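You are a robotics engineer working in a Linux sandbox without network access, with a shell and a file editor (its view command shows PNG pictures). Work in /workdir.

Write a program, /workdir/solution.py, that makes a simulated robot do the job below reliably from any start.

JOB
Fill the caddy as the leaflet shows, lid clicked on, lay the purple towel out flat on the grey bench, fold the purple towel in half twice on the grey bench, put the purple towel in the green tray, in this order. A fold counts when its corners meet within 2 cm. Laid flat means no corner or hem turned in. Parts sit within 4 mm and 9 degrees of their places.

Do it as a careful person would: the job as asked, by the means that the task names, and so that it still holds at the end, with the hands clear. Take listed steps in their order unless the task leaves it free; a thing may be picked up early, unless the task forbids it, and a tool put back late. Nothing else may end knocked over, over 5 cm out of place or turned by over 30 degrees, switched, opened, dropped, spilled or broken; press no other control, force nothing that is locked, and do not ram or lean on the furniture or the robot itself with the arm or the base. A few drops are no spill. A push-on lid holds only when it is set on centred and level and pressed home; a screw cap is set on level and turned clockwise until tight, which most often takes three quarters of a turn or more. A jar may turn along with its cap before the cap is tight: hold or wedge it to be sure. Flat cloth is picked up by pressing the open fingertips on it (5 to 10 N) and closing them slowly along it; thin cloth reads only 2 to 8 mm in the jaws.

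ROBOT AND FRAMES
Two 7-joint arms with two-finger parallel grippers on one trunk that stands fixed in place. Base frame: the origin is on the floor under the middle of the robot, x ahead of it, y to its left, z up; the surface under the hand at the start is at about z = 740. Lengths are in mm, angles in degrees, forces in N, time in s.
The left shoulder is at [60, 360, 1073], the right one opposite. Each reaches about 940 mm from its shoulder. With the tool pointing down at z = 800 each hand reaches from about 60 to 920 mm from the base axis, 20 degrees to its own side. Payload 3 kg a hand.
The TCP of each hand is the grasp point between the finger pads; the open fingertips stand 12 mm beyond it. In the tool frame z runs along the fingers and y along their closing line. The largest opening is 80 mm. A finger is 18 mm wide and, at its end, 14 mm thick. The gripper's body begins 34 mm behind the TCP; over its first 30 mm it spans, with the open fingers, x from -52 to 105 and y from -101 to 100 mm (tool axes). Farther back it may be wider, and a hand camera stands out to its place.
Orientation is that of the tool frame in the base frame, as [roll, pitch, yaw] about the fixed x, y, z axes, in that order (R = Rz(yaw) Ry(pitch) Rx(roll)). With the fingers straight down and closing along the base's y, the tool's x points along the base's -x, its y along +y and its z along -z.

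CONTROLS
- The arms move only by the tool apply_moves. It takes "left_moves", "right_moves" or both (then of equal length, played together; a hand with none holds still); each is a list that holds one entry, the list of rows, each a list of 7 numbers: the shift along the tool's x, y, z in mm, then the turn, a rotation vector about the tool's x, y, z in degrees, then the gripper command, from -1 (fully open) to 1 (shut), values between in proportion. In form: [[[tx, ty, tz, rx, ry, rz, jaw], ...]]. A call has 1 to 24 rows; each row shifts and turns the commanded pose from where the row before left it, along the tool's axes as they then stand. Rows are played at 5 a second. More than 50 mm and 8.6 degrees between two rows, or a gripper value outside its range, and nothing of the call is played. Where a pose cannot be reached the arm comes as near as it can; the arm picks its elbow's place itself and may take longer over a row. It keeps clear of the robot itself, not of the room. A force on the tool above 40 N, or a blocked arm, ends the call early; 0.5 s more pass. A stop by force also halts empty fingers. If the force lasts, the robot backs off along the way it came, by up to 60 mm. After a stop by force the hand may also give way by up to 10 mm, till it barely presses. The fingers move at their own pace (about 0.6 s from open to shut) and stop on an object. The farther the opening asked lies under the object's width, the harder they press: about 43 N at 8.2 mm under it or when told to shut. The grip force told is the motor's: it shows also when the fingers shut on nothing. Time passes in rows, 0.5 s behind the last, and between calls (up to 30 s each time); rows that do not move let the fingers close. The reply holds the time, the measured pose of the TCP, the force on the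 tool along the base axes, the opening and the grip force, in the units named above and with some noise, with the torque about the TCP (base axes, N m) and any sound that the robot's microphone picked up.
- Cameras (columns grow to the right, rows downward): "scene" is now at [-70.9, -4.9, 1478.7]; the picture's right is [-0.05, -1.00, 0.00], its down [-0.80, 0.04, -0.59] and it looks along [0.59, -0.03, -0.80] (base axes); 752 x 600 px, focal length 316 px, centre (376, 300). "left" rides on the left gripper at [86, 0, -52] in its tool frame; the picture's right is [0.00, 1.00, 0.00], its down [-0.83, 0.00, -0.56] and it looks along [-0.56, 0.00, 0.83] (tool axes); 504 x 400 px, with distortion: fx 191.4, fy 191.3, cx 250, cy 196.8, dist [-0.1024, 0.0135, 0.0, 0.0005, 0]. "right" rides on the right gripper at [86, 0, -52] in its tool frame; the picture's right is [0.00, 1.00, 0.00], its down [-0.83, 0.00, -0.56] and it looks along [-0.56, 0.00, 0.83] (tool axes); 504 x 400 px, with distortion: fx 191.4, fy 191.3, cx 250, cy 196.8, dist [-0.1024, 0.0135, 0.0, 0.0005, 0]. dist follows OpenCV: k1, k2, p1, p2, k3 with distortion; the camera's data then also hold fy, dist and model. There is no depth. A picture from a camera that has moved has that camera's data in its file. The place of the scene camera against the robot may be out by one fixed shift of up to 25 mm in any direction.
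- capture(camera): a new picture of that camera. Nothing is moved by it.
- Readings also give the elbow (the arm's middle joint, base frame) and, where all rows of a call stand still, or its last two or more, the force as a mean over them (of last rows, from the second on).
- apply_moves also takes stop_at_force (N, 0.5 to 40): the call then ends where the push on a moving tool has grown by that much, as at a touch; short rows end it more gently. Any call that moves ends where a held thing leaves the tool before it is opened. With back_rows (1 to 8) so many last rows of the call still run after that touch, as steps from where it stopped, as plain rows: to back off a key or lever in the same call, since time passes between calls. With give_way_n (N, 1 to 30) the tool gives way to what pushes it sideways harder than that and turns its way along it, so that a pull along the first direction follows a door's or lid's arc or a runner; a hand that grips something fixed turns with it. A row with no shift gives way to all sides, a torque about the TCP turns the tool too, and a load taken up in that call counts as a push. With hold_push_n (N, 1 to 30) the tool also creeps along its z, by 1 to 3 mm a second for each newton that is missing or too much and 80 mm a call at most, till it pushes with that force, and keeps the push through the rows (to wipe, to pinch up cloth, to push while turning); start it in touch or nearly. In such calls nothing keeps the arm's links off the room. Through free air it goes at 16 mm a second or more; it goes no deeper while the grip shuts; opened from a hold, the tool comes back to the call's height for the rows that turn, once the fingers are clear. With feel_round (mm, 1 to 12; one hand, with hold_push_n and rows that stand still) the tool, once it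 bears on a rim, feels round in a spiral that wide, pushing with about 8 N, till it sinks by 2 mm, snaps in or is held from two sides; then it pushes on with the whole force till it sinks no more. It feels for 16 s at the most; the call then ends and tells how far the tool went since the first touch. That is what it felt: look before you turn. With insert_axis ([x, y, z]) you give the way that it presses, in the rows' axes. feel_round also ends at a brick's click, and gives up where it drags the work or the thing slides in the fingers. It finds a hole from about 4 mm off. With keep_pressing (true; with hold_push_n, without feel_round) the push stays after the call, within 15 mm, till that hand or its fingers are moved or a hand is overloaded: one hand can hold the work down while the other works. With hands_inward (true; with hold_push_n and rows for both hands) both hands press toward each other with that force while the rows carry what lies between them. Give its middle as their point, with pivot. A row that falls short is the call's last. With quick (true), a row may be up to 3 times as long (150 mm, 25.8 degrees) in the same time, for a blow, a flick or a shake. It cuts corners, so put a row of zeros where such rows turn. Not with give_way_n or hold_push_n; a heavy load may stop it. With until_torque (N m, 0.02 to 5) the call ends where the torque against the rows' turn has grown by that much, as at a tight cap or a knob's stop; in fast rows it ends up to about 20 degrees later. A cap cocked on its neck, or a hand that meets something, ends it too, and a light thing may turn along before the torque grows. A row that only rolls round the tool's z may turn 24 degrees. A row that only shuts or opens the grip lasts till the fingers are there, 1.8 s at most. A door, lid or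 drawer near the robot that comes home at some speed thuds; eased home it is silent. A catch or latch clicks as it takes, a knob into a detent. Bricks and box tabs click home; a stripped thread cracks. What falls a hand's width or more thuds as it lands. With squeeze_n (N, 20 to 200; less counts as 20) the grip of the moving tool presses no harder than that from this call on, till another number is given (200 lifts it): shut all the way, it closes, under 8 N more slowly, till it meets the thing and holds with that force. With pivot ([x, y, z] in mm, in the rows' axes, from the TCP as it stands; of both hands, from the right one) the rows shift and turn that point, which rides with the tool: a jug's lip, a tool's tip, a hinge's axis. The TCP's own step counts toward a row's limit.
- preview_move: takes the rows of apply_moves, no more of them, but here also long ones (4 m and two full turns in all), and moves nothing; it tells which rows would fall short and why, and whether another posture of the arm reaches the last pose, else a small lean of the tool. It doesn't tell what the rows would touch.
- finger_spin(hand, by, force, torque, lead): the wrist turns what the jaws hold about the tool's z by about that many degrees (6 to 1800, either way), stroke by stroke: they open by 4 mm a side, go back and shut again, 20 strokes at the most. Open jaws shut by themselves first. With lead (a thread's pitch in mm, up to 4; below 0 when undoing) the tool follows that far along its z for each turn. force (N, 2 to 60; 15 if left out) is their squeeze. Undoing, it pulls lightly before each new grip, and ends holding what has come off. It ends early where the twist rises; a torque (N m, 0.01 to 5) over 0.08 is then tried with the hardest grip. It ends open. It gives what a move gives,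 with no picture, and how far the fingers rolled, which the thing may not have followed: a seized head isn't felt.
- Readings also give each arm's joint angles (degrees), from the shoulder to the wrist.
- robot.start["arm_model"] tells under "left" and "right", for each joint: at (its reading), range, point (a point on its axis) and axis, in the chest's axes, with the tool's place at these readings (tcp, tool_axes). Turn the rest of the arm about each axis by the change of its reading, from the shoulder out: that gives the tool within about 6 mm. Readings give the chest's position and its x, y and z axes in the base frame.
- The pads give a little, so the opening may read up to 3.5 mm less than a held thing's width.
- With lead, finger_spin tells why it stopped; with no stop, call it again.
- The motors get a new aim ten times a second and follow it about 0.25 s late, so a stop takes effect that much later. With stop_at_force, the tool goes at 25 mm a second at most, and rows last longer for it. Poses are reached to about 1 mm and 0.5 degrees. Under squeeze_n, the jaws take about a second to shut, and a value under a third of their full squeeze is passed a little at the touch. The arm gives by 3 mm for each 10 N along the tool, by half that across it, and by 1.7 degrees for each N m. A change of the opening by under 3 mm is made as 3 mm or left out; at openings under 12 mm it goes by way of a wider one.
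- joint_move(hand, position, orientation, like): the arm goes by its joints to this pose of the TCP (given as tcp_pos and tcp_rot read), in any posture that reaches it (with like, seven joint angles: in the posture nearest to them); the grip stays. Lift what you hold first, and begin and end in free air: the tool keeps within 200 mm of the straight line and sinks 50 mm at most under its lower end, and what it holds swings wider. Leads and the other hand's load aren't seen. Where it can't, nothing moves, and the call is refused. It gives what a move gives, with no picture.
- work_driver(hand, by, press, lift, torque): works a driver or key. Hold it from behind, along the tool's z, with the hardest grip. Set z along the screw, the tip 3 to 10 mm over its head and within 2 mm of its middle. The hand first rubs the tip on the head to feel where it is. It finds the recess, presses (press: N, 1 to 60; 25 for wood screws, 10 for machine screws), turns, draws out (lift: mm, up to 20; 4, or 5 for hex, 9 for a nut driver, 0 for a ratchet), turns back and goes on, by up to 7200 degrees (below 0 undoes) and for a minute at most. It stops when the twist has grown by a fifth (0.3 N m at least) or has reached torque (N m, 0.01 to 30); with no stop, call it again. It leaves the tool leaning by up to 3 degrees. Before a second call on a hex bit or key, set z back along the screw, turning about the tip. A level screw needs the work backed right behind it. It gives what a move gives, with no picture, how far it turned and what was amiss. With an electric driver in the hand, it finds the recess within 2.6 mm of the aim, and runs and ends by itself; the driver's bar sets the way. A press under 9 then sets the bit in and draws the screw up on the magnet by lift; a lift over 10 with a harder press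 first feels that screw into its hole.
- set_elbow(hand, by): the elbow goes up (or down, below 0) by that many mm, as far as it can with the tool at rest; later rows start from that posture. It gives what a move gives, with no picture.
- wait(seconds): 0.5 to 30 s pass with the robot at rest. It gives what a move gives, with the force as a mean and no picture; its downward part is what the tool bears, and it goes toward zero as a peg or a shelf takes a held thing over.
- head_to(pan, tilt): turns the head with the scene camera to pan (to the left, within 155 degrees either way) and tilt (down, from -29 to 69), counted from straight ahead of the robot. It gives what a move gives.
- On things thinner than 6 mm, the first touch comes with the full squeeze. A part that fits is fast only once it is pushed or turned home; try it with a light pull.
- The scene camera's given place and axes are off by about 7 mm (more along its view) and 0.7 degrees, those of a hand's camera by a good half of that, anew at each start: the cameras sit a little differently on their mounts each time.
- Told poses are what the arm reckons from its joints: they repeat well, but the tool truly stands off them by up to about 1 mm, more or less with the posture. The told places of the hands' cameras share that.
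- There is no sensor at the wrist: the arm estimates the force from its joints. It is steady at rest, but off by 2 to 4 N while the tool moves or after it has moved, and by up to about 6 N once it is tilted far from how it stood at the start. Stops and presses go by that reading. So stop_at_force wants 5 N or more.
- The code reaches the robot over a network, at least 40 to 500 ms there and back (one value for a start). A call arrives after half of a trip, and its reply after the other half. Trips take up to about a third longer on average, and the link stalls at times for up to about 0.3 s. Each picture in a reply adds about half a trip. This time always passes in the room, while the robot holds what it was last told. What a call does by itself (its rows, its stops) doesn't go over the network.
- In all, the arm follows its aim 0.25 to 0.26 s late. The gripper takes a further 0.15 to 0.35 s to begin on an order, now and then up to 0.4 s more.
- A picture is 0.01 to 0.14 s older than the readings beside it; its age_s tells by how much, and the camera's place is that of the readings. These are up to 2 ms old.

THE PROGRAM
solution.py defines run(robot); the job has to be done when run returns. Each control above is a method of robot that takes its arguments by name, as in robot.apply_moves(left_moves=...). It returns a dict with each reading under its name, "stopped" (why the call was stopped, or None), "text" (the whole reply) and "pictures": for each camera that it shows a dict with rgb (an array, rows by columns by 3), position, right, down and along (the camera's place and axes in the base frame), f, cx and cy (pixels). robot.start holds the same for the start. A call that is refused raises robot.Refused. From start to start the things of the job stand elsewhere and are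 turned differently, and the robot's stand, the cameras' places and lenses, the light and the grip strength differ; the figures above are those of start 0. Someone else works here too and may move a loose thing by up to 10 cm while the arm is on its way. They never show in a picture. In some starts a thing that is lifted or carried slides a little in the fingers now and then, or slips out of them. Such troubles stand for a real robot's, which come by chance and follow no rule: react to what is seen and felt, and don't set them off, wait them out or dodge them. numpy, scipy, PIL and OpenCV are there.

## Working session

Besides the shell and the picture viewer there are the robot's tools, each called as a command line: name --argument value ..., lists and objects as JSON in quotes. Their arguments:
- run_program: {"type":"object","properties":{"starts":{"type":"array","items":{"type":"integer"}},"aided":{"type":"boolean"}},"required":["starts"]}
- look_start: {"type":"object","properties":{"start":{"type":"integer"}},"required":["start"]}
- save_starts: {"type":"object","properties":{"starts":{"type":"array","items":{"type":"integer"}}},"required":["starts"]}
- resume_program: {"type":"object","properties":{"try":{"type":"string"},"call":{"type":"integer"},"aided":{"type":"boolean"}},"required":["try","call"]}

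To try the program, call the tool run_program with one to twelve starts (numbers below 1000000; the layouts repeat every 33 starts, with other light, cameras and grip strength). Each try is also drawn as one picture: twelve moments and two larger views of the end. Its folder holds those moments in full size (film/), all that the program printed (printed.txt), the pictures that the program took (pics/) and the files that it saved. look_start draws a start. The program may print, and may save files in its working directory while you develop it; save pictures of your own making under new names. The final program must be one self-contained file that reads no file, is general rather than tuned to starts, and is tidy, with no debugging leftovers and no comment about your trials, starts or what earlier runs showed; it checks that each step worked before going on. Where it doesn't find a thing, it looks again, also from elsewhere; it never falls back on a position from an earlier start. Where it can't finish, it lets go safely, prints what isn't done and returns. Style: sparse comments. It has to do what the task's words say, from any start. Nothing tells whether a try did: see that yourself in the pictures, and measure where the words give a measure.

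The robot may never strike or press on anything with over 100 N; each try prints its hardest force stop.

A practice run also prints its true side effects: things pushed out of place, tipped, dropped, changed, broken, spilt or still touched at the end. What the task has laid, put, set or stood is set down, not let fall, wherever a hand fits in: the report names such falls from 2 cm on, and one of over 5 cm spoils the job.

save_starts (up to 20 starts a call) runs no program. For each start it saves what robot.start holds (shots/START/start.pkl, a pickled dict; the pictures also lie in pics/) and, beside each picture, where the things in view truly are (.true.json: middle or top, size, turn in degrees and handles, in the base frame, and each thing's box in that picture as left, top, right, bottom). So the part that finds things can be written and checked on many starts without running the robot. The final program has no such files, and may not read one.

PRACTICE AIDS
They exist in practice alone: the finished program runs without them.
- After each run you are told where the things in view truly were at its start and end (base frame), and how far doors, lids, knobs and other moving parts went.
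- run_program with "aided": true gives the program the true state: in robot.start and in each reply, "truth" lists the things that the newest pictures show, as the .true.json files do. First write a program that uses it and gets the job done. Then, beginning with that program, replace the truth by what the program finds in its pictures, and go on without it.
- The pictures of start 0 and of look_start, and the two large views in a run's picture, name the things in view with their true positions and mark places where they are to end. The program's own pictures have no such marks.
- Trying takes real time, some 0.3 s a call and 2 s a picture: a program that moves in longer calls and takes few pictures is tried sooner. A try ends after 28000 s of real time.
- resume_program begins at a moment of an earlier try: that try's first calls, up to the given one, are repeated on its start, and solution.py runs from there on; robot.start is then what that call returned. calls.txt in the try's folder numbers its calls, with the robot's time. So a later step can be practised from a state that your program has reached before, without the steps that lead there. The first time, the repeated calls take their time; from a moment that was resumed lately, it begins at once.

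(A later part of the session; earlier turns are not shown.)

```bash
cd /workdir; cat src/50_parts.py src/60_filling.py
```

```text
# ---------------------------------------------------------------- the caddy and its parts

CADDY_HEIGHT = 28.0
ANY_WAY = tuple(range(0, 360, 15))
STANDING, LOOSE, IN_SOCKET = (6, 6, 0.3, 0.2, 0.2, 6), (6, 6, 5, 6, 6, 6), (1.5, 1.5, 0.3, 3, 3, 2)


class Part(Thing):
    """Once a part is in place its frame lies like the caddy's, but for one of its turns.

    grip is the height that the fingertips go down to; a grasp is a yaw, a shift along the part and a width."""

    def __init__(self, name, pieces, pocket, depth, grip, grasps, turns=ANY_WAY, period=None, socket=None):
        super().__init__(name, pieces)
        self.depth, self.grip, self.grasps, self.turns, self.period, self.socket = depth, grip, grasps, turns, period, socket
        self.seat = vec(pocket, CADDY_HEIGHT - depth)
        self.pin = socket is not None

    def upright(self):
        return [yawed(angle) for angle in range(0, self.period or 1, 10)]

    def toppled(self):
        droop = 5.5 if self.name == "brush" else 0
        step = 4 if self.height > 100 else 12
        return [yawed(angle) @ turn([0, 90 - droop, 0]) for angle in range(0, 360, step)]


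def all_round(width):
    return [(yaw, 0, width) for yaw in ANY_WAY]


def make_caddy():
    def pocket(x, y, *half):
        return Piece((cuboid(*half, CADDY_HEIGHT) if half[1:] else ring(half[0], CADDY_HEIGHT)) + [x, y, 0])

    return Thing("caddy", [Piece(cuboid(50, 105, 0, CADDY_HEIGHT), "wood"), pocket(-20, 72, 22), pocket(-20, 12, 13.5, 13.5), pocket(-20, -60, 13, 36),
                           pocket(28, 78, 3, 10.5), pocket(28, 30, 4), pocket(28, -16, 5.5), pocket(28, -72, 13)])


def make_parts():
    """In the leaflet's order."""
    jar = [Piece(lathe((1, 19.5), (3, 20), (27, 20)), "white"), Piece(lathe((27, 18.6), (34.5, 18.6)), "white"), Piece(ring(16.2, 35), "cream")]
    lid = [Piece(lathe((0, 21), (11, 21), (12.3, 20.3)), "leaf"), Piece(ring(16, 12.5), "white")]
    bottle = [Piece(cuboid(12.5, 12.5, 1, 35.5), "amber"), Piece(lathe((40, 8), (66, 7.5)), "white")]
    stick = [Piece(lathe((0, 1.2), (8, 2.5), (105, 2.5), (110, 1)), "wood")]
    file = [Piece(np.vstack([cuboid(2, 9, 0, 106), cuboid(1.5, 5.5, 110.5)]), "red")]
    brush = [Piece(lathe((1, 10.8), (42, 11)), "maroon"), Piece(lathe((42, 11), (63, 17), (73, 15.4)), "pink")]
    pen = [Piece(lathe((0, 2.8), (35, 4), (85, 3.9)), "blue"), Piece(lathe((85, 3.3), (100, 1.3))), Piece(lathe((100, 0.7), (111, 0.7)))]
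    block_grasps = [(yaw, shift, 24) for yaw in (90, 270) for shift in (0, -18, 18)] + [(0, 0, 70), (180, 0, 70)]
    return [
        Part("jar", jar, (-20, 72), 12, 15, all_round(40)),
        Part("lid", lid, (-20, 72), -17, 2, all_round(42)),
        Part("block", [Piece(cuboid(11.8, 34.8, 0.3, 24), "mint")], (-20, -60), 12, 15.5, block_grasps, (0, 180), 180),
        Part("bottle", bottle, (-20, 12), 12, 46, all_round(15), (0,), 90),
        Part("stick", stick, (28, 30), 24, 72, all_round(5), socket=0),
        Part("file", file, (28, 78), 24, 72, [(0, 0, 18), (180, 0, 18)], (0, 180), 180, socket=38),
        Part("brush", brush, (28, -72), 12, 54, all_round(33)),
        Part("pen", pen, (28, -16), 24, 70, all_round(8), socket=-39),
    ]


class Grasp:
    def __init__(self, part, yaw, shift, width, pitch, higher):
        sag = TIP * abs(np.cos(np.radians(pitch))) + 9 * abs(np.sin(np.radians(pitch)))
        self.tool = Pose([0, shift, part.grip + higher + sag], down(yaw, pitch))
        self.width, self.opening = width, min(80.0, width + 11)
        self.cost = 0.15 * abs(pitch) + 0.1 * abs(shift) + 0.2 * higher + 18 * (width > 60)
        self.shut = width - (9 if width > 60 else 6) if part.name == "block" else 0.0

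    def holds(self, hand):
        if self.shut:
            return hand.grip > 2.5
        return max(2.0, self.width - 5) < hand.gap < self.width + 2


FOUND = 0.4
PROBES = [(0, 0), (1.4, 0), (-1.4, 0), (0, 1.4), (0, -1.4), (2.8, 0), (-2.8, 0), (1.8, 1.8), (-1.8, 1.8), (1.8, -1.8), (-1.8, -1.8)]


class Filling:
    """Puts the parts into the caddy with the right hand."""

    def __init__(self, rig, room):
        self.hand, self.room = rig.right, room
        self.caddy, self.holder = make_caddy(), Thing("holder", [Piece(cuboid(15, 54, 0, 22), "white")])
        self.parts = {part.name: part for part in make_parts()}
        self.inside, self.views, self.closest = {}, [], None
        self.label_known = self.clicked = False

    def look(self, point, turns=()):
        """A picture from this point, by one of the given turns of the tool or else by one that is easy to reach."""
        bearing = heading(point[:2] - self.hand.chain.shoulder[:2])
        turns = [*turns, *(down(bearing + yaw, pitch) for yaw in (0, 45, -45, 90) for pitch in (20, 35, 5))]
        self.views.append(self.room.look_from(self.hand, [eye_at(point, R) for R in turns]))
        return self.views[-1]

    # -------- the work place

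    def survey(self):
        room = self.room
        room.things["unseen"] = [Prism(cuboid(300, 800, 870) + [550, 0, 0])]
        room.floors["board"] = Prism(cuboid(300, 300, BENCH + 8) + [500, -350, 0])
        self.find_caddy([vec(380, y, 1060) for y in (-310, -200, -400, -50)])
        board = self.caddy.pose * Pose([-105, 0, 0])
        room.wall = board.p[1] - 290
        room.floors["board"] = Prism(board(cuboid(165, 120, 0)))
        behind = Pose(vec(self.caddy.pose.p[:2], 0))
        room.things["behind"] = [Prism(behind(cuboid(150, 600, 810) + [235, 300, 0]))]
        room.things["behind"] += [Prism(behind(cuboid(100, 400, top) + [x + 100, 380, 0])) for x, top in ((110, 880), (135, 950), (160, 1010))]
        self.look(board([-100, 20, 270]), [down(0, 15)])
        self.place_parts(board, self.views[-2:])
        room.forget("unseen")
        self.calibrate()
        self.place_parts(self.caddy.pose * Pose([-105, 0, 0]), self.views[-6:-4])

    def find_caddy(self, stations):
        for station in stations:
            view = self.look(station, [down(0, 10)])
            self.room.floors.pop("caddy", None)
            pose, score = self.caddy.search([view], self.room, [yawed(angle) for angle in range(-90, 90, 6)], (9, 9, 0.3, 0.2, 0.2, 6))
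            if score > 0.5:
                return self.set_caddy(pose)
        raise Trouble("the caddy is not to be seen")

    def set_caddy(self, pose):
        self.caddy.pose = pose
        self.room.floors["caddy"] = Prism(pose(self.caddy.points))
        self.room.seen["caddy"] = [(self.caddy.pieces[0], pose)]
        for name, local in self.inside.items():
            self.room.note(self.parts[name], pose * local)

    def flat_caddy(self):
        return Pose(vec(self.caddy.pose.p[:2], self.room.floors["board"].top), yawed(heading(self.caddy.pose.R[:, 0])))

    def track_caddy(self, view, screens=()):
        screens = [*self.room.screens("caddy"), *screens]
        pose, score = fit(self.caddy.pieces, self.flat_caddy(), [view], (3, 3, 0.5, 0.2, 0.2, 2), screens, reaches=(5, 2.5, 1.2, 1))
        if score > 0.6:
            self.set_caddy(pose)
        return score > 0.6

    def calibrate(self):
        """Works out how the camera sits on the hand from four views of the caddy."""
        for _ in range(2):
            stations = [Pose([x, y, 142], down(yaw, pitch)) for x, y, yaw, pitch in ((0, -20, -70, 0), (32, 0, 0, 0), (0, 20, 80, 0), (0, 0, 0, 20))]
            views = [self.room.look_from(self.hand, [self.flat_caddy() * pose, self.flat_caddy() * stations[3]]) for pose in stations]
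            self.views += views
            for pieces, reaches in ((self.caddy.pieces[:1], (9, 6, 4)), (self.caddy.pieces, (2.5, 1.5, 1))):
                self.caddy.pose, score = fit(pieces, self.flat_caddy(), views, (9, 9, 0.2, 0.1, 0.1, 3), self.room.screens("caddy"), None, reaches, True)
            if score > 0.8:
                return self.set_caddy(self.caddy.pose)
            self.hand.mount = np.zeros(6)
            self.find_caddy([self.caddy.pose([-150, y, 300]) for y in (0, 100)])
        raise Trouble("the caddy cannot be measured")

    def place_parts(self, board, views):
        """A first idea of where the holder and all the parts stand."""
        room, pins = self.room, [part for part in self.parts.values() if part.pin]
        room.note(self.holder, board * Pose([-136, -60, 0]))
        for _ in range(2):
            for part in pins:
                room.note(part, self.holder.pose * Pose([0, part.socket, 2]))
            room.note(self.holder, fit(self.holder.pieces, self.holder.pose, views, (2, 2, 0.1, 0.1, 0.1, 0.5), room.screens("holder"), reaches=(3, 1.5))[0])
        for name in ("block", "brush", "bottle", "lid", "jar"):
            part = self.parts[name]
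            pose, score = part.search(views, room, part.upright(), STANDING)
            if score > 0.3:
                room.note(part, pose)

    # -------- finding a part

    def measure(self, part, views):
        """The pose that suits these views, near where the part is thought to be, and how well it does."""
        screens, pose = self.room.screens(part.name), part.pose
        if part.pin and pose.tilt < 30:
            return fit(part.pieces, pose, views, IN_SOCKET, screens, Pose(pose([0, 0, 22])), (9, 5, 2.5, 1.2, 1))
        anchor = Pose(pose(part.middle))
        seeds = [pose * Pose([0, 0, 0], yawed(angle)) for angle in ((0, -20, 20) if part.period == 90 and pose.tilt < 30 else (0,))]
        firm = max((fit(part.pieces, seed, views, STANDING, screens, anchor) for seed in seeds), key=lambda one: one[1])
        loose = fit(part.pieces, firm[0], views, LOOSE, screens, anchor)
        return loose if loose[1] > firm[1] + 0.08 else firm

    def close_look(self, part):
        pose = part.pose
        if part.pin and pose.tilt < 30:
            side = np.sign(self.caddy.pose.p[0] - 105 - pose.p[0])
            view = self.look(vec(pose.p[:2] + [65 * side, 35], pose.p[2] + 195), [down(0, 36 if side > 0 else 10)])
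        else:
            view = self.look(vec(pose(part.middle)[:2], pose(part.points)[:, 2].max() + 105), [down(self.hand.yaw, 12)])
        if self.room.floors["caddy"].aside(pose.p[None])[0] < 0:
            self.track_caddy(view)
        pose, score = self.measure(part, [view])
        if score > FOUND:
            self.closest = view
            self.room.note(part, pose)
        return score > FOUND

    def find(self, part):
        """Looks closely at a part, and all round for it if it is not where it was."""
        if part.pose is not None and self.close_look(part):
            return
        self.inside.pop(part.name, None)
        self.room.forget(part.name)
        self.label_known &= part.name != "bottle"
        self.room.things["unseen"] = [Prism(cuboid(300, 800, BENCH + 36 + part.height) + [550, 0, 0])]
        stations = [self.flat_caddy()([x, y, 280]) for x, y in ((-170, -40), (-110, 80), (-10, 0), (-200, 120), (-110, 270), (-130, -110))]
        views = [self.look(stations[0], [down(0, 20)])]
        try:
            for station in stations[1:]:
                views.append(self.look(station, [down(0, 20)]))
                if not self.track_caddy(views[-1]) and station is stations[2]:
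                    self.find_caddy(stations[:2])
                ways = [(part.upright(), STANDING, 0.1)] + [(part.toppled(), LOOSE, 0)] * (part.name not in ("block", "lid"))
                found = [(*part.search(views[-2:], self.room, turns, spread), favour) for turns, spread, favour in ways]
                pose, score, _ = max(found, key=lambda one: one[1] + one[2])
                if score > 0.3:
                    self.room.note(part, pose)
                    if self.close_look(part):
                        return
                    self.room.forget(part.name)
        finally:
            self.room.forget("unseen")
        part.pose = None
        raise Trouble(f"the {part.name} is not to be seen")

    def find_label(self, bottle):
        """Turns the bottle's frame so that the face with the label is the one at -x."""
        patch = np.c_[np.full(25, -12.5), lattice((-6, 6), (11, 23), step=3)]
        faces = [bottle.pose * Pose([0, 0, 0], yawed(angle)) for angle in range(0, 360, 90)]
        screens, paleness = self.room.screens(), [[] for _ in faces]
        views = [view for view in self.views[-40:] if norm(view.camera().p - bottle.pose.p) < 260]
        for corner in (45, 225, 135, 315, None):
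            for view in views:
                pose, score = fit(bottle.pieces, bottle.pose, [view], (1, 1, 0.1, 0.1, 0.1, 1), self.room.screens("bottle"), reaches=(2,))
                for face, values in zip(faces, paleness):
                    points = (pose * bottle.pose.inv() * face)(patch)
                    if score > 0.35 and area(view.pixels(points)[hull_order(view.pixels(points))]) > 40 and view.shows(points, screens).all():
                        values.append(np.mean(view.sample(view.sat, view.pixels(points)[None])) < 0.42)
            votes = [np.mean(values) if values else 0.5 for values in paleness]
            if max(votes) > 0.7 or sorted(votes)[2] < 0.3 < max(votes):
                self.room.note(bottle, faces[int(np.argmax(votes))])
                self.label_known = True
                return
            if corner is not None:
                away = heading(bottle.pose.R[:, 0]) + corner
                views = [self.look(bottle.pose([0, 0, 150]) + vec(100 * toward(away), 0), [down(away + 180, 0)])]
        raise Trouble("the bottle's label is not to be seen")

    def targets(self, part):
        """The poses in which a part is rightly in the caddy, in the caddy's frame."""
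        seat = part.seat if part.name != "lid" else self.inside["jar"].p + [0, 0, 29]
        return [Pose(seat, yawed(angle)) for angle in part.turns]

    def in_place(self, part):
        local = self.caddy.pose.inv() * part.pose
        miss = local(part.middle) - self.targets(part)[0](part.middle)
        askew = abs(wrap(heading(local.R[:, 0]), 360 / len(part.turns))) if part.period else 0
        proven = {"lid": self.clicked, "bottle": self.label_known}.get(part.name, True)
        return proven and norm(miss[:2]) < 3.5 and abs(miss[2]) < 2.8 and max(local.tilt, askew) < 7

    # -------- moving a part

    def strain(self, pose, grasp, but):
        clear = self.room.clearance(pose(gripper_points(grasp.opening)), but)
        facing = wrap(heading(np.cross(pose.R[:, 1], UP)) - 45) + 45
        return np.inf if clear < 1.5 else 15 - min(clear, 15) + 30 * (clear < 3) + 0.02 * abs(facing)

    def awkwardness(self, hand, pose):
        twist = self.room.posture_for(hand, [pose.shifted(60 * UP), pose])[1]
        return 0 if twist < TAME else 6 + twist / 20

    def grasps(self, part):
        lying = part.pose.tilt > 45
        pitches = (45, 60, 75, 90, -45) if lying else (0, 12, 22, 32, 42, 52, -15, -30)
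        for pitch, (yaw, shift, width), higher in itertools.product(pitches, part.grasps, (0, 10, 20) if part.pin and not lying else (0,)):
            grasp = Grasp(part, yaw, shift, width, pitch, higher)
            if lying:
                pick = part.pose * grasp.tool
                if abs(pick.R[2, 1]) > 0.12 or pick.R[2, 2] > -0.6:
                    continue
                fingers = pick(gripper_points(grasp.opening))
                grasp.tool = part.pose.inv() * pick.shifted(UP * max(0, (self.room.level(fingers) + 1.2 - fingers[:, 2]).max()))
            yield grasp

    def plan(self, hand, part, goals):
        """The easiest grasp with which the part can be picked up and brought to one of the goals: its cost, itself, and that goal."""
        but, best, tries = [part.name, "jar" if part.name == "lid" else ""], (np.inf, None, None), 0
        picks = [(grasp.cost + self.strain(part.pose * grasp.tool, grasp, [part.name]), grasp) for grasp in self.grasps(part)]
        for cost, grasp in sorted(picks, key=lambda one: one[0]):
            if cost >= best[0] - 2 or tries > 12:
                break
            pick = part.pose * grasp.tool
            cost += self.awkwardness(hand, pick)
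            if cost < best[0]:
                tries += best[1] is not None
                costs = [cost + self.strain(goal * grasp.tool, grasp, but) + 0.02 * norm(pick.offset_to(goal * grasp.tool)[3:]) for goal in goals]
                for i in np.argsort(costs)[:4]:
                    if costs[i] < best[0]:
                        best = min(best, (costs[i] + self.awkwardness(hand, goals[i] * grasp.tool), grasp, goals[i]), key=lambda plan: plan[0])
        return best

    def free_places(self, part):
        board = self.room.floors["board"]
        places = lattice(*zip(board.hull.min(0), board.hull.max(0)), step=12)
        prisms = self.room.obstacles([part.name]) + [self.room.floors["caddy"]]
        space = np.min([prism.aside(places) for prism in prisms] + [-1.6 * board.aside(places)], axis=0)
        return [Pose(vec(places[space.argmax()], board.top), yawed(angle)) for angle in ANY_WAY]

    def still_there(self, part, view):
        pose, score = self.measure(part, [self.closest, view])
        there = score > 0.3 and self.measure(part, [view])[1] > 0.2 and norm(pose(part.middle) - part.pose(part.middle)) < 4
        if there and (part.pin or part.pose.tilt > 1):
            self.room.note(part, pose)
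        return there

    def pick_up(self, hand, part, grasp):
        """Returns the part's pose in the tool's frame, or None if it was not caught."""
        room = self.room
        pick = part.pose * grasp.tool
        rise = part.pose(part.points)[:, 2].max() + 12 - pick(gripper_points(0))[:, 2].min()
        hand.jaws(grasp.opening)
        room.travel(hand, pick.shifted(rise * UP), [pick], 12, [part.name])
        if hand is self.hand and not self.still_there(part, hand.look()):
            return None
        pick = part.pose * grasp.tool
        hand.settle(pick.shifted(rise * UP))
        if hand.move(pick, stop_at_force=8)["stopped"] and hand.pose.p[2] > pick.p[2] + 3:
            hand.move(pick.shifted(rise * UP))
            return None
        hand.settle(pick)
        held = grasp.tool.inv().shifted(hand.pose.inv()(pick.p) * [1, 0, 1])
        hand.jaws(grasp.shut, grasp.shut)
        if not grasp.holds(hand):
            self.let_go(hand, part, grasp)
            return None
        self.inside.pop(part.name, None)
        room.forget(part.name)
        hand.load = held(part.points)
        hand.move(pick.shifted((45 if part.pin else 22) * UP), mm=16)
        return held

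    def in_hand(self, part, grasp, held, view):
        """Where the part really is in the fingers, which squash it a little, and how well it was seen."""
        tool, squash = view.tool, [1, min(1.0, (self.hand.gap + 1) / grasp.width), 1]
        pieces = [Piece(held.inv()(held(piece.points) * squash), piece.colour) for piece in part.pieces]
        spread = (1.5, 0.3, 1.5, 0.3, 1.5, 2 if part.name == "bottle" else 0.3)
        pose, score = fit(pieces, tool * held, [view], spread, self.room.screens(), tool, (5, 2.5, 1.2, 1))
        return tool.inv() * pose, score

    def let_go(self, hand, part, grasp):
        hand.load = np.empty((0, 3))
        hand.move((hand.pose.shifted(0.3 * UP), hand.opening), *[(hand.pose.shifted(0.3 * UP), grasp.opening)] * 3)
        hand.move(hand.aim.shifted((part.height - part.grip + 20) * UP), mm=20)

    def set_down(self, hand, part, grasp, held, goal):
        put = goal * held.inv()
        self.room.travel(hand, put.shifted((28 if part.pin else 12) * UP), [put], 12, mm=30)
        if grasp.holds(hand):
            hand.move(put.shifted(-4 * UP), mm=4, stop_at_force=6)
        self.room.note(part, goal)
        self.let_go(hand, part, grasp)

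    def put_in(self, part, grasp, held, target):
        """Carries the part to its pocket and lowers it in, trying round about where it meets the rim."""
        hand, room = self.hand, self.room
        clear = (14 if part.name == "lid" else part.depth + 6) * UP
        if part.pin:
            seen, score = self.in_hand(part, grasp, held, hand.look())
            held = seen if score > 0.3 else held
        for _ in range(3):
            put = self.caddy.pose * target * held.inv()
            if grasp.holds(hand):
                room.travel(hand, put.shifted(clear), [put], 12, ["jar"] * (part.name == "lid"), 30)
            if not grasp.holds(hand):
                break
            view = hand.look()
            if self.track_caddy(view, [(piece, view.tool * held) for piece in part.pieces if piece.solid]):
                break
            self.find_caddy([self.flat_caddy()([-150, y, 300]) for y in (0, 100)])
        if not grasp.holds(hand):
            part.pose = None
            return self.let_go(hand, part, grasp)
        seen, score = self.in_hand(part, grasp, held, view)
        if score > 0.3 and part.name != "stick" and (part.pin or norm(seen.p - held.p) > 1.5):
            held = seen
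        put = self.caddy.pose * target * held.inv()
        sideways = put.R[:, 1]
        for ahead, aside in PROBES:
            trial = put.shifted(ahead * np.cross(sideways, UP) + aside * sideways)
            hand.move(trial.shifted(clear))
            hand.settle(trial.shifted(clear), 0.4)
            hand.move(trial.shifted(-UP), mm=3, stop_at_force=6)
            if part.name == "lid" or hand.pose.p[2] < put.p[2] + 4:
                break
            hand.move(hand.aim.shifted(4 * UP))
        else:
            hand.move(put.shifted(clear))
            return self.put_back(part, grasp, held)
        if part.name == "lid":
            self.press_lid()
        if part.name == "stick":
            self.lean(hand.pose * held)
        self.inside[part.name] = Pose(vec((self.caddy.pose.inv() * hand.pose * held).p[:2], target.p[2]), target.R)
        room.note(part, self.caddy.pose * self.inside[part.name])
        self.let_go(hand, part, grasp)

    def put_back(self, part, grasp, held):
        goals = [self.holder.pose * Pose([0, part.socket, 2], yawed(angle)) for angle in part.turns] if part.pin else self.free_places(part)
        self.set_down(self.hand, part, grasp, held, min(goals, key=lambda goal: self.strain(goal * held.inv(), grasp, [part.name])))

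    def press_lid(self):
        hand = self.hand
        way = (hand.aim.R.T @ -UP).tolist()
        self.clicked = "snap" in hand.move(*[hand.aim] * 12, hold_push_n=28, insert_axis=way)["text"]
        if not self.clicked:
            hand.move(hand.pose.shifted(UP))
            self.clicked = "snap" in hand.move(*[hand.aim] * 4, hold_push_n=28, feel_round=4, insert_axis=way)["text"]

    def lean(self, stick):
        """Rests the stick lightly on the rim of its wide hole, so that it cannot fall over to the far side."""
        hand = self.hand
        sideways = hand.pose.R[:, 1]
        rim = Pose(stick([0, 0, 24]))
        hand.move((rim * Pose(1.6 * sideways, turn(1.8 * np.cross(UP, sideways))) * rim.inv() * hand.pose).shifted(0.3 * UP))

    def transfer(self, part):
        """Takes the part to its pocket if that can be done in one go, else to a free place on the board."""
        hand, helper = self.hand, self.hand.rig.left
        cost, grasp, goal = np.inf, None, None
        if part.name == "bottle" and part.pose.tilt < 45 and not self.label_known:
            self.find_label(part)
        if part.name != "bottle" or self.label_known:
            cost, grasp, goal = self.plan(hand, part, [self.caddy.pose * target for target in self.targets(part)])
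        direct = True
        for other, extra in ((hand, 20), (helper, 45)):
            if cost > extra + 20 and not part.pin:
                plan = self.plan(other, part, self.free_places(part))
                if plan[0] + extra < cost:
                    hand, direct, (cost, grasp, goal) = other, False, (plan[0] + extra, *plan[1:])
        if grasp is None:
            raise Trouble(f"there is no room to grasp the {part.name}")
        if hand is helper:
            self.room.travel(self.hand, Pose(self.hand.chain.shoulder + [560, -40, 90], down(0)))
        try:
            held = self.pick_up(hand, part, grasp)
            if held is not None and direct:
                self.put_in(part, grasp, held, self.caddy.pose.inv() * goal)
            elif held is not None:
                self.set_down(hand, part, grasp, held, goal)
        finally:
            if len(hand.load):
                hand.move(hand.aim.at_height(BENCH + 10), mm=5, stop_at_force=6)
                self.let_go(hand, part, grasp)
            if hand is helper:
                self.room.park(helper)

    def install(self, part):
        if part.name == "lid" and "jar" not in self.inside:
            raise Trouble("the jar is not in the caddy")
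        for tries_left in range(6, -1, -1):
            self.find(part)
            if self.in_place(part):
                self.inside[part.name] = self.caddy.pose.inv() * part.pose
                return
            if tries_left:
                self.transfer(part)
        raise Trouble(f"the {part.name} does not sit in its place")

    def run(self):
        """Returns what could not be done."""
        self.survey()
        waiting, troubles = list(self.parts.values()), {}
        for _ in range(2):
            for part in waiting[:]:
                try:
                    self.install(part)
                    waiting.remove(part)
                except Trouble as trouble:
                    troubles[part.name] = str(trouble)
        return [troubles[part.name] for part in waiting]
```

```bash
cd /workdir; ls dev; cat dev/aid.py dev/th.py dev/h1.py dev/pv.py; cat dev/tw2.py; cat dev/g1.py
```

```text
aid.py
c0.py
c1.py
cal1.py
cam.py
col.py
col2.py
e1.py
e2.py
e3.py
e4.py
f1.py
felt.py
g1.py
h1.py
hooks.py
k1.py
k2.py
kin.py
last.py
lib0.py
lib1.py
mont.py
mounts.pkl
off.py
ov1.py
ov2.py
p1.py
p2.py
pv.py
sh2.py
shapes.py
show.py
t1.py
t2.py
t3.py
t4.py
t5.py
th.py
tw.py
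tw2.py
v1.py
v2.py
v3.py
v4.py
v5.py
v6.py
v7.py
v8.py
w1.py
w2.py
w3.py
w4.py


# ---- dev aids
import time, pickle
T0 = time.time()
LOG = []
TAG = ['']
_call = Rig.call
SKIP = ('t:', 'left_', 'right_', 'chest', 'head pan', 'taken', 'hardest', 'stops so')
def _traced(self, control, **kw):
    try:
        r = _call(self, control, **kw)
    except Exception as e:
        print('   REFUSED', control, e, flush=True); raise
    self.n = getattr(self, 'n', 0) + 1
    if control == 'capture':
        LOG.append((TAG[0], kw['camera'], dict(r), {k: v for k, v in self.state.items() if k not in ('pictures', 'arm_model')}))
        return r
    if not VERBOSE[0]: return r
    hs = [h for h in ('left', 'right') if h + '_moves' in kw or kw.get('hand') == h]
    opts = {k: v for k, v in kw.items() if not k.endswith('_moves') and k not in ('hand', 'position', 'orientation', 'like')}
    s = self.state
    print('#%d' % self.n, TAG[0], control[:5], opts or '', 't=%.1f' % s['t'], 'STOP' if r.get('stopped') else '',
          *['| %s p%s f%s gap %.1f gf %.0f q%s e%d' % (h[0], s[h + '_tcp_pos'], [round(x) for x in s[h + '_wrist_force']], s[h + '_finger_gap'], s[h + '_grasp_force'], [round(x) for x in s[h + '_joint angles']], s[h + '_elbow'][1]) for h in hs], 'real %.0f' % (time.time() - T0), flush=True)
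    for l in r['text'].split('\n'):
        if l.strip() and not l.startswith(SKIP) and 'joints allow' not in l: print('   !', l.split('; the commanded')[0][:400], flush=True)
    return r
VERBOSE = [True]
Rig.call = _traced
def tag(t): TAG[0] = t
def truth(r, name):
    for t in r.get('truth', []):
        if t['name'] == name and ('centre' in t or 'box' in t): return t
def save_log(name='log.pkl'): pickle.dump(LOG, open(name, 'wb'))
_init = Rig.__init__
def _resume_init(self, robot):
    if 'left_tcp_pos' not in robot.start or 'arm_model' not in robot.start:
        st = dict(robot.wait(seconds=0.5)); st['arm_model'] = pickle.loads(bytes.fromhex(ARM_MODEL)); robot.start = st
    _init(self, robot)
Rig.__init__ = _resume_init
ARM_MODEL = '80027d71002858040000006c65667471017d7102285802000000617471035d71042847403cb5c28f5c28f647403e1eb851eb851f473fe6b851eb851eb847405560000000000047bfd33333333333334740501147ae147ae147403d70a3d70a3d7165580500000072616e676571055d7106285d71072847c064800000000000474064800000000000655d71082847c058c00000000000474058c00000000000655d71092847c064800000000000474064800000000000655d710a28474018000000000000474065c00000000000655d710b2847c064800000000000474064800000000000655d710c2847c040800000000000474066600000000000655d710d2847c06a20000000000047405dc0000000000065655805000000706f696e74710e5d710f285d71102847404e000000000000474076800000000000470000000000000000655d71112847404e000000000000474076800000000000470000000000000000655d711228474068e33333333333474071bccccccccccd47407114cccccccccd655d71132847407053333333333347406f13333333333347406cfccccccccccd655d7114284740828e666666666647404e8ccccccccccd47406189999999999a655d7115284740828e666666666647404e8ccccccccccd47406189999999999a655d711628474084f4cccccccccd47403199999999999a474040c00000000000656558040000006178697371175d7118285d71192847000000000000000047000000000000000047bff0000000000000655d711a28473fdebedfa43fe5c9473fec10624dd2f1aa470000000000000000655d711b2847bfdc2a9930be0ded473fcedc5d6388659547bfebae147ae147ae655d711c28473fdf58e219652bd4473febe5c91d14e3bd47bf79652bd3c36113655d711d2847bfe91d14e3bcd35b473fdc6a7ef9db22d1473fdbac710cb295ea655d711e28473fdf79a6b50b0f28473febdcc63f14120647bf56f0068db8bac7655d711f2847bf4d7dbf487fcb92473f6205bc01a36e2f473ff000000000000065655806000000736c6964657371205d7121288989898989898965580300000074637071225d712328474084f5999999999a4740314ccccccccccd47c050a000000000006558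09000000746f6f6c5f6178657371245d7125285d71262847bff0000000000000473f33a92a3055326147bf4d7dbf487fcb92655d712728473f33a92a30553261473ff000000000000047bf6205bc01a36e2f655d712828473f4d7dbf487fcb9247bf6205bc01a36e2f47bff00000000000006565755805000000726967687471297d712a2868035d712b2847bfe6b851eb851eb847c03635c28f5c28f6473fc0a3d70a3d70a44740618fae147ae148473faeb851eb851eb847404edeb851eb851f47bfe33333333333336568055d712c285d712d2847c064800000000000474064800000000000655d712e2847c058c00000000000474058c00000000000655d712f2847c064800000000000474064800000000000655d713028474018000000000000474065c00000000000655d71312847c064800000000000474064800000000000655d71322847c040800000000000474066600000000000655d71332847c06a20000000000047405dc000000000006565680e5d7134285d71352847404e00000000000047c076800000000000470000000000000000655d71362847404e00000000000047c076800000000000470000000000000000655d71372847c04dc0000000000047c076680000000000474072480000000000655d713828474030e6666666666647c07674cccccccccd4740743b3333333333655d713928474078a1999999999a47c076b3333333333347406ad00000000000655d713a28474078a1999999999a47c076b3333333333347406ad00000000000655d713b2847407e21999999999a47c076c3333333333347405ad9999999999a656568175d713c285d713d28470000000000000000470000000000000000473ff0000000000000655d713e28473f8999999999999a473fefff2e48e8a71e470000000000000000655d713f2847bfd832ca57a786c2473f73404ea4a8c155473feda027525460aa655d714028473f85182a9930be0e473fefff2e48e8a71e47bf4d7dbf487fcb92655d714128473fec2de00d1b717647bf8374bc6a7ef9db47bfde52bd3c361134655d714228473f85e9e1b089a027473fefff2e48e8a71e470000000000000000655d71432847bf33a92a3055326147000000000000000047bff0000000000000656568205d714428898989898989896568225d71452847407e21999999999a47c076c3333333333347401d99999999999a6568245d7146285d71472847bff0000000000000473f33a92a30553261473f33a92a30553261655d714828473f33a92a30553261473ff0000000000000470000000000000000655d71492847bf33a92a3055326147000000000000000047bff0000000000000656575752e'
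import os, re, builtins
START = int(re.search(r'start(\d+)', os.getcwd()).group(1)) if re.search(r'start(\d+)', os.getcwd()) else 0
_out = open('out.txt', 'w')
def print(*a, flush=True): builtins.print(*a, file=_out, flush=True)
np.set_printoptions(precision=0, suppress=True, linewidth=200)
RUN = int(re.search(r'(\d+)_start', os.getcwd()).group(1)) if re.search(r'(\d+)_start', os.getcwd()) else 0
def tt():
    t = truth(LOG[-1][2], 'purple towel')
    return (np.array(t['own_corners']), t['lies_open'], t['top_z']) if t else (None, 0, 0)
def thook(name, after=None):
    f = getattr(Folding, name)
    def g(self, *a, **k):
        old = TAG[0]; TAG[0] = (old + ' ' + name).strip()
        try:
            r = f(self, *a, **k)
            if after: after(self, r, *a)
            return r
        except (Slip, Trouble) as e:
            print('>> FAIL', TAG[0], repr(e), [h.gap for h in self.hands]); raise
        finally: TAG[0] = old
    setattr(Folding, name, g)
def _see(self, r, *a):
    c, lo, top = tt(); s = 'size %s yaw %.1f blunt %.0f area %.2f' % (r.size, r.yaw, r.bluntness(), area(r.edge) / LENGTH / WIDTH)
    if c is not None:
        d = (c[:, :2] - c[1, :2]) @ r.axes
        if lo < 0.35: s += ' | PACK A0 B%s C%s D%s z%s spread %.0f' % (d[2], d[3], d[0], c[:, 2] - 740, max(norm(p - q) for p in d for q in d))
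        elif r.size[0] < 200: s += ' | STRIP right %s left %s' % (d[2], d[3] - d[0])
        else:
            s += ' | %s' % c.astype(int).tolist(); k = r.near_corners()
            if k: s += ' err %s %s' % (k[0][0] - c[3, :2], k[1][0] - c[2, :2])
    print('>> SEE #%d' % self.rig.n, s, lo, top)
thook('see_towel', _see)
thook('lower_corners', lambda s, r, x: print('>> LOWER #%d' % s.rig.n, '%.0f' % x, r if r is None else r.round().tolist(), tt()[0] is not None and tt()[0].astype(int).tolist()))
def _tray(s, r):
    t = truth(LOG[-1][2], 'green tray'); print('>> TRAY', r.size, t and (r.centre - t['centre'][:2], round(wrap(r.yaw - t['yaw'], 90), 1)))
thook('see_tray', _tray)
thook('unmoved', lambda s, r, h: r or print('>> MOVED'))
for n in ('spread', 'shake_out', 'fold_across', 'fold_along', 'draw_in', 'recover'): thook(n)
def run(robot):
    rig = Rig(robot); room = Room(rig); F = Filling(rig, room)
    try:
        room.park(rig.left)
        F.survey(); print('>> MOUNT #%d' % rig.n, rig.right.mount.round(2).tolist(), F.caddy.pose.p.round(1).tolist())
        Folding(rig, room).run()
    except Trouble as e: print('>> TROUBLE', e)
    finally:
        save_log()
"""pv.py RUNDIR [tag-substrings] : crops round the towel"""
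import sys,pickle,cv2,numpy as np,glob
from off import tile
ims=[]
for d in [x for p in sys.argv[1].split(',') for x in sorted(glob.glob('/workdir/runs/%s*'%p))]:
    for tag,cam,rep,rd in pickle.load(open(d+'/log.pkl','rb')):
        if len(sys.argv)>2 and not any(s in tag for s in sys.argv[2].split(',')): continue
        im=rep['pictures'][cam]['rgb'][...,::-1].copy()
        t=[t for t in rep.get('truth',[]) if t['name']=='purple towel' and 'box' in t]
        if t:
            l,tp,r,b=t[0]['box']; h=int(max(r-l,b-tp)/2+15); c=((l+r)/2,(tp+b)/2); im=cv2.getRectSubPix(im,(2*h,2*h),c)
        im=cv2.resize(im,(300,300),interpolation=cv2.INTER_CUBIC); im=np.clip(im*min(2,230/np.percentile(im,97)),0,255).astype(np.uint8)
        cv2.putText(im,d.split('/')[-1].replace('_start',' ')+' '+tag,(4,16),0,.5,(0,255,0),1); ims.append(im)
tile(ims,int(sys.argv[3]) if len(sys.argv)>3 else 4)
RUN = int(re.search(r'(\d+)_start', os.getcwd()).group(1)) if re.search(r'(\d+)_start', os.getcwd()) else 0
def tw(rig, name, cam='scene'):
    tag(name)
    t = truth(rig.call('capture', camera=cam), 'purple towel')
    if t is None and cam == 'scene': return tw(rig, name, 'left')
    c = np.array(t['own_corners'])
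    print('TOWEL', name, '#%d' % rig.n, c.astype(int).tolist(), t['lies_open'], t['top_z'], 'spread %.0f' % max(norm(a[:2] - b[:2]) for a in c for b in c))
    return c[:, :2]
def close_on(rig, hands, force=7, n=12, pre=4, drift=None):
    ways = {}
    for h in hands:
        o = h.opening
        os_ = [o] * pre + list(np.linspace(o, 0, n + 1)[1:]) + [0, 0]
        d = np.zeros(3) if drift is None else drift[h]
        ways[h] = [(h.aim.shifted(h.aim.R[:, 0] * 0.1 * (i % 2) + d * (o - x) / o), x) for i, x in enumerate(os_)]
    r = rig.move(ways, hold_push_n=force)
    if r['stopped']: rig.move({h: [(h.aim, 0)] * 2 for h in hands})
def pair(rig, mid):
    def run(*pts, **kw):
        pts = [(*p, *(0, 0, 0)[len(p) - 2:]) for p in pts]
        rig.move({h: [(Pose([x, mid + s * 117 - (slack if s > 0 else 0), z], down(-90 * s)), o) for x, z, o, slack, _ in pts] for h, s in ((rig.right, -1), (rig.left, 1))}, **kw)
    return run
def corner_pinch(rig, c, i=2, j=3, z=759):
    L, R = rig.left, rig.right
    e = unit(c[j] - c[i]); n = -across(e); a = heading(e)
    gr, gl = Pose(vec(c[i] + 20 * e + 25 * n, z), down(a)), Pose(vec(c[j] - 20 * e + 25 * n, z), down(a - 180))
    rig.move({R: [(gr.at_height(850), 40), (gr, 40)], L: [(gl.at_height(850), 40), (gl, 40)]})
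    close_on(rig, [R, L])
    rig.move({R: [gr.at_height(800)], L: [gl.at_height(800)]}, mm=25)
def end_carry(rig, c, moving, fixed, short=28, d=80, o=60, roll=25, hand=None):
    L = hand or rig.left
    end, home = c[list(moving)].mean(0), c[list(fixed)].mean(0)
    v = unit(home - end); u = across(v); u = u * np.sign(u[0]); a = heading(u); ax = -across(v)
    edge = min(c[i] @ v for i in moving)
    p = u * (end @ u + d) + v * (edge + o / 2 - 8)
    def P(f, z, r=0, o=0): return (Pose(vec(p + f * v, z), turn(vec(ax * r, 0)) @ down(a)), o)
    L.move(P(0, 850, 6, o), P(0, 761, 6, o))
    close_on(rig, [L], force=8, n=17, drift={L: vec(v * o / 2, 0)})
    tw(rig, 'pinched2', L.name)
    f0 = o / 2; f1 = home @ v - p @ v - 50 - short
    L.move(P(f0, 790), P(f0 + 35, 835), P((f0 + f1) / 2 + 10, 850, 10), P(f1 - 25, 825, 20), P(f1, 790, roll), mm=20)
    tw(rig, 'down2')
    L.move(P(f1, 790, roll, 40), P(f1, 790, roll, 40), P(f1 + 5, 840, 10, 40), P(f1, 900, 0, 40), mm=25)
    L.move(Pose(vec(home + 130 * u - 60 * v, 930), down(0, 20)))
    return tw(rig, 'fold2', L.name)
def mid_lift(rig, c, roll=15, bias=0, o=50):
    L, R = rig.left, rig.right
    u = unit(c[0] + c[1] - c[2] - c[3]); v = across(u); a = heading(v)
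    pr, pl = (c[1] + c[2]) / 2 + 26 * v + bias * u, (c[0] + c[3]) / 2 - 26 * v + bias * u
    def run(pts, **kw):
        rig.move({h: [(Pose(vec(p + f * u, z), turn(vec(-v * r, 0)) @ down(y)), o) for f, z, r, o in pts] for h, p, y in ((R, pr, a), (L, pl, a - 180))}, **kw)
    run([(0, 850, 0, o), (0, 759, 0, o)])
    close_on(rig, [R, L])
    run([(0, 800, 0, 0), (50, 928, roll, 0), (90, 928, roll, 0)], mm=28)
    tw(rig, 'hang1')
    run([(50, 885, roll, 0), (0, 845, min(roll, 30), 0), (-70, 785, 15, 0), (-100, 764, 15, 0)], mm=20)
    run([(-100, 766, 15, 30), (-100, 766, 15, 30), (-115, 820, 0, 30), (-20, 930, 0, 30)], mm=35)
    return tw(rig, 'fold1', 'left')
def still(hand, n): return [hand.aim.shifted([0.1 * (i % 2), 0, 0]) for i in range(n)]
def offs(name, c, u, v):
    d = (c - c[2]) @ np.array([u, v]).T
    print('OFFS', name, np.round(d).astype(int).tolist(), 'spread %.0f' % max(norm(a - b) for a in c for b in c))
class End:
    def __init__(s, rig, c, moving, fixed, d=80, o=60, hand=None):
        s.rig, s.L, s.o = rig, hand or rig.left, o
        end, s.home = c[list(moving)].mean(0), c[list(fixed)].mean(0)
        s.v = v = unit(s.home - end); u = across(v); s.u = u = u * np.sign(u[0]); s.a = heading(u)
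        edge = min(c[i] @ v for i in moving)
        s.p = u * (end @ u - d) + v * edge; s.len = (s.home - s.p) @ v
    def P(s, f, z, r=0, o=0, du=0):
        """r > 0: the hand leans towards the fixed end"""
        return (Pose(vec(s.p + f * s.v + du * s.u, z), turn(vec(across(s.v) * r, 0)) @ down(s.a)), o)
    def go(s, *pts, **kw): return s.L.move(*[s.P(*p) for p in pts], **kw)
    def pinch(s, r=-6, out=8, z=761):
        o = s.o
        s.go((o / 2 - out, 850, r, o), (o / 2 - out, z, r, o))
        close_on(s.rig, [s.L], force=8, n=17, drift={s.L: vec(s.v * o / 2, 0)})
    def done(s):
        s.L.move(Pose(vec(s.p + 130 * s.u + s.len / 2 * s.v, 930), down(0, 20)))
        c = tw(s.rig, 'fold2', s.L.name); offs('fold2', c, s.u, s.v); return c
def silhouette(rig, hand, z=755):
    v = View(LOG[-1][2]['pictures'][hand.name], hand, hand.pose, hand.gap)
    return v.on_level(outline(blobs(v.coloured(268, 22, 0.17), 200)[0]), z)
def run(robot):
    rig = Rig(robot); L, R = rig.left, rig.right; k = RUN - 32
    inset, o, lift, r = [(25, 70, 800, 0), (18, 60, 792, 20), (40, 70, 800, 0)][k]
    print('VAR', inset, o, lift, r)
    try:
        c = tw(rig, 'start', 'left'); e = silhouette(rig, L); w = np.array([0, 1.]); n = across(w)
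        mid = ((e @ n).max() + (e @ n).min()) / 2
        p = w * (e @ w)[np.abs(e @ n - mid) < 12].max() + n * mid; print('VAR', p)
        def P(q, z, yaw=0, r=0, o=0): return (Pose(vec(q, z), turn(vec(across(toward(90 + yaw)) * r, 0)) @ down(yaw)), o)
        g = p - inset * w
        L.move(P(g, 860, 0, r, o), P(g, 774, 0, r, o))
        close_on(rig, [L], force=8, n=14); print('VAR gap', L.gap)
        offs('pinched', tw(rig, 'pinched', 'left'), -n, w)
        T = np.array([441., 337]); a = 17; w3 = toward(90 + a)
        L.move(P(g - 5 * w, lift, 0, r), P(T - 105 * w3, lift, a, r), P(T + 20 * w3, lift, a, r), P(T + 45 * w3, lift - 10, a, r), P(T + 48 * w3, 776, a, r), mm=18)
        offs('dragged', tw(rig, 'dragged'), -across(w3), w3)
        L.move(P(T + 48 * w3, 778, a, r, 45), P(T + 48 * w3, 778, a, r, 45), P(T + 48 * w3, 850, a, r, 45), mm=25)
        L.move(Pose(vec(T + [55, 0], 930), down(0, 20)))
        offs('tray', tw(rig, 'tray', 'left'), -across(w3), w3)
    finally:
        save_log()
```

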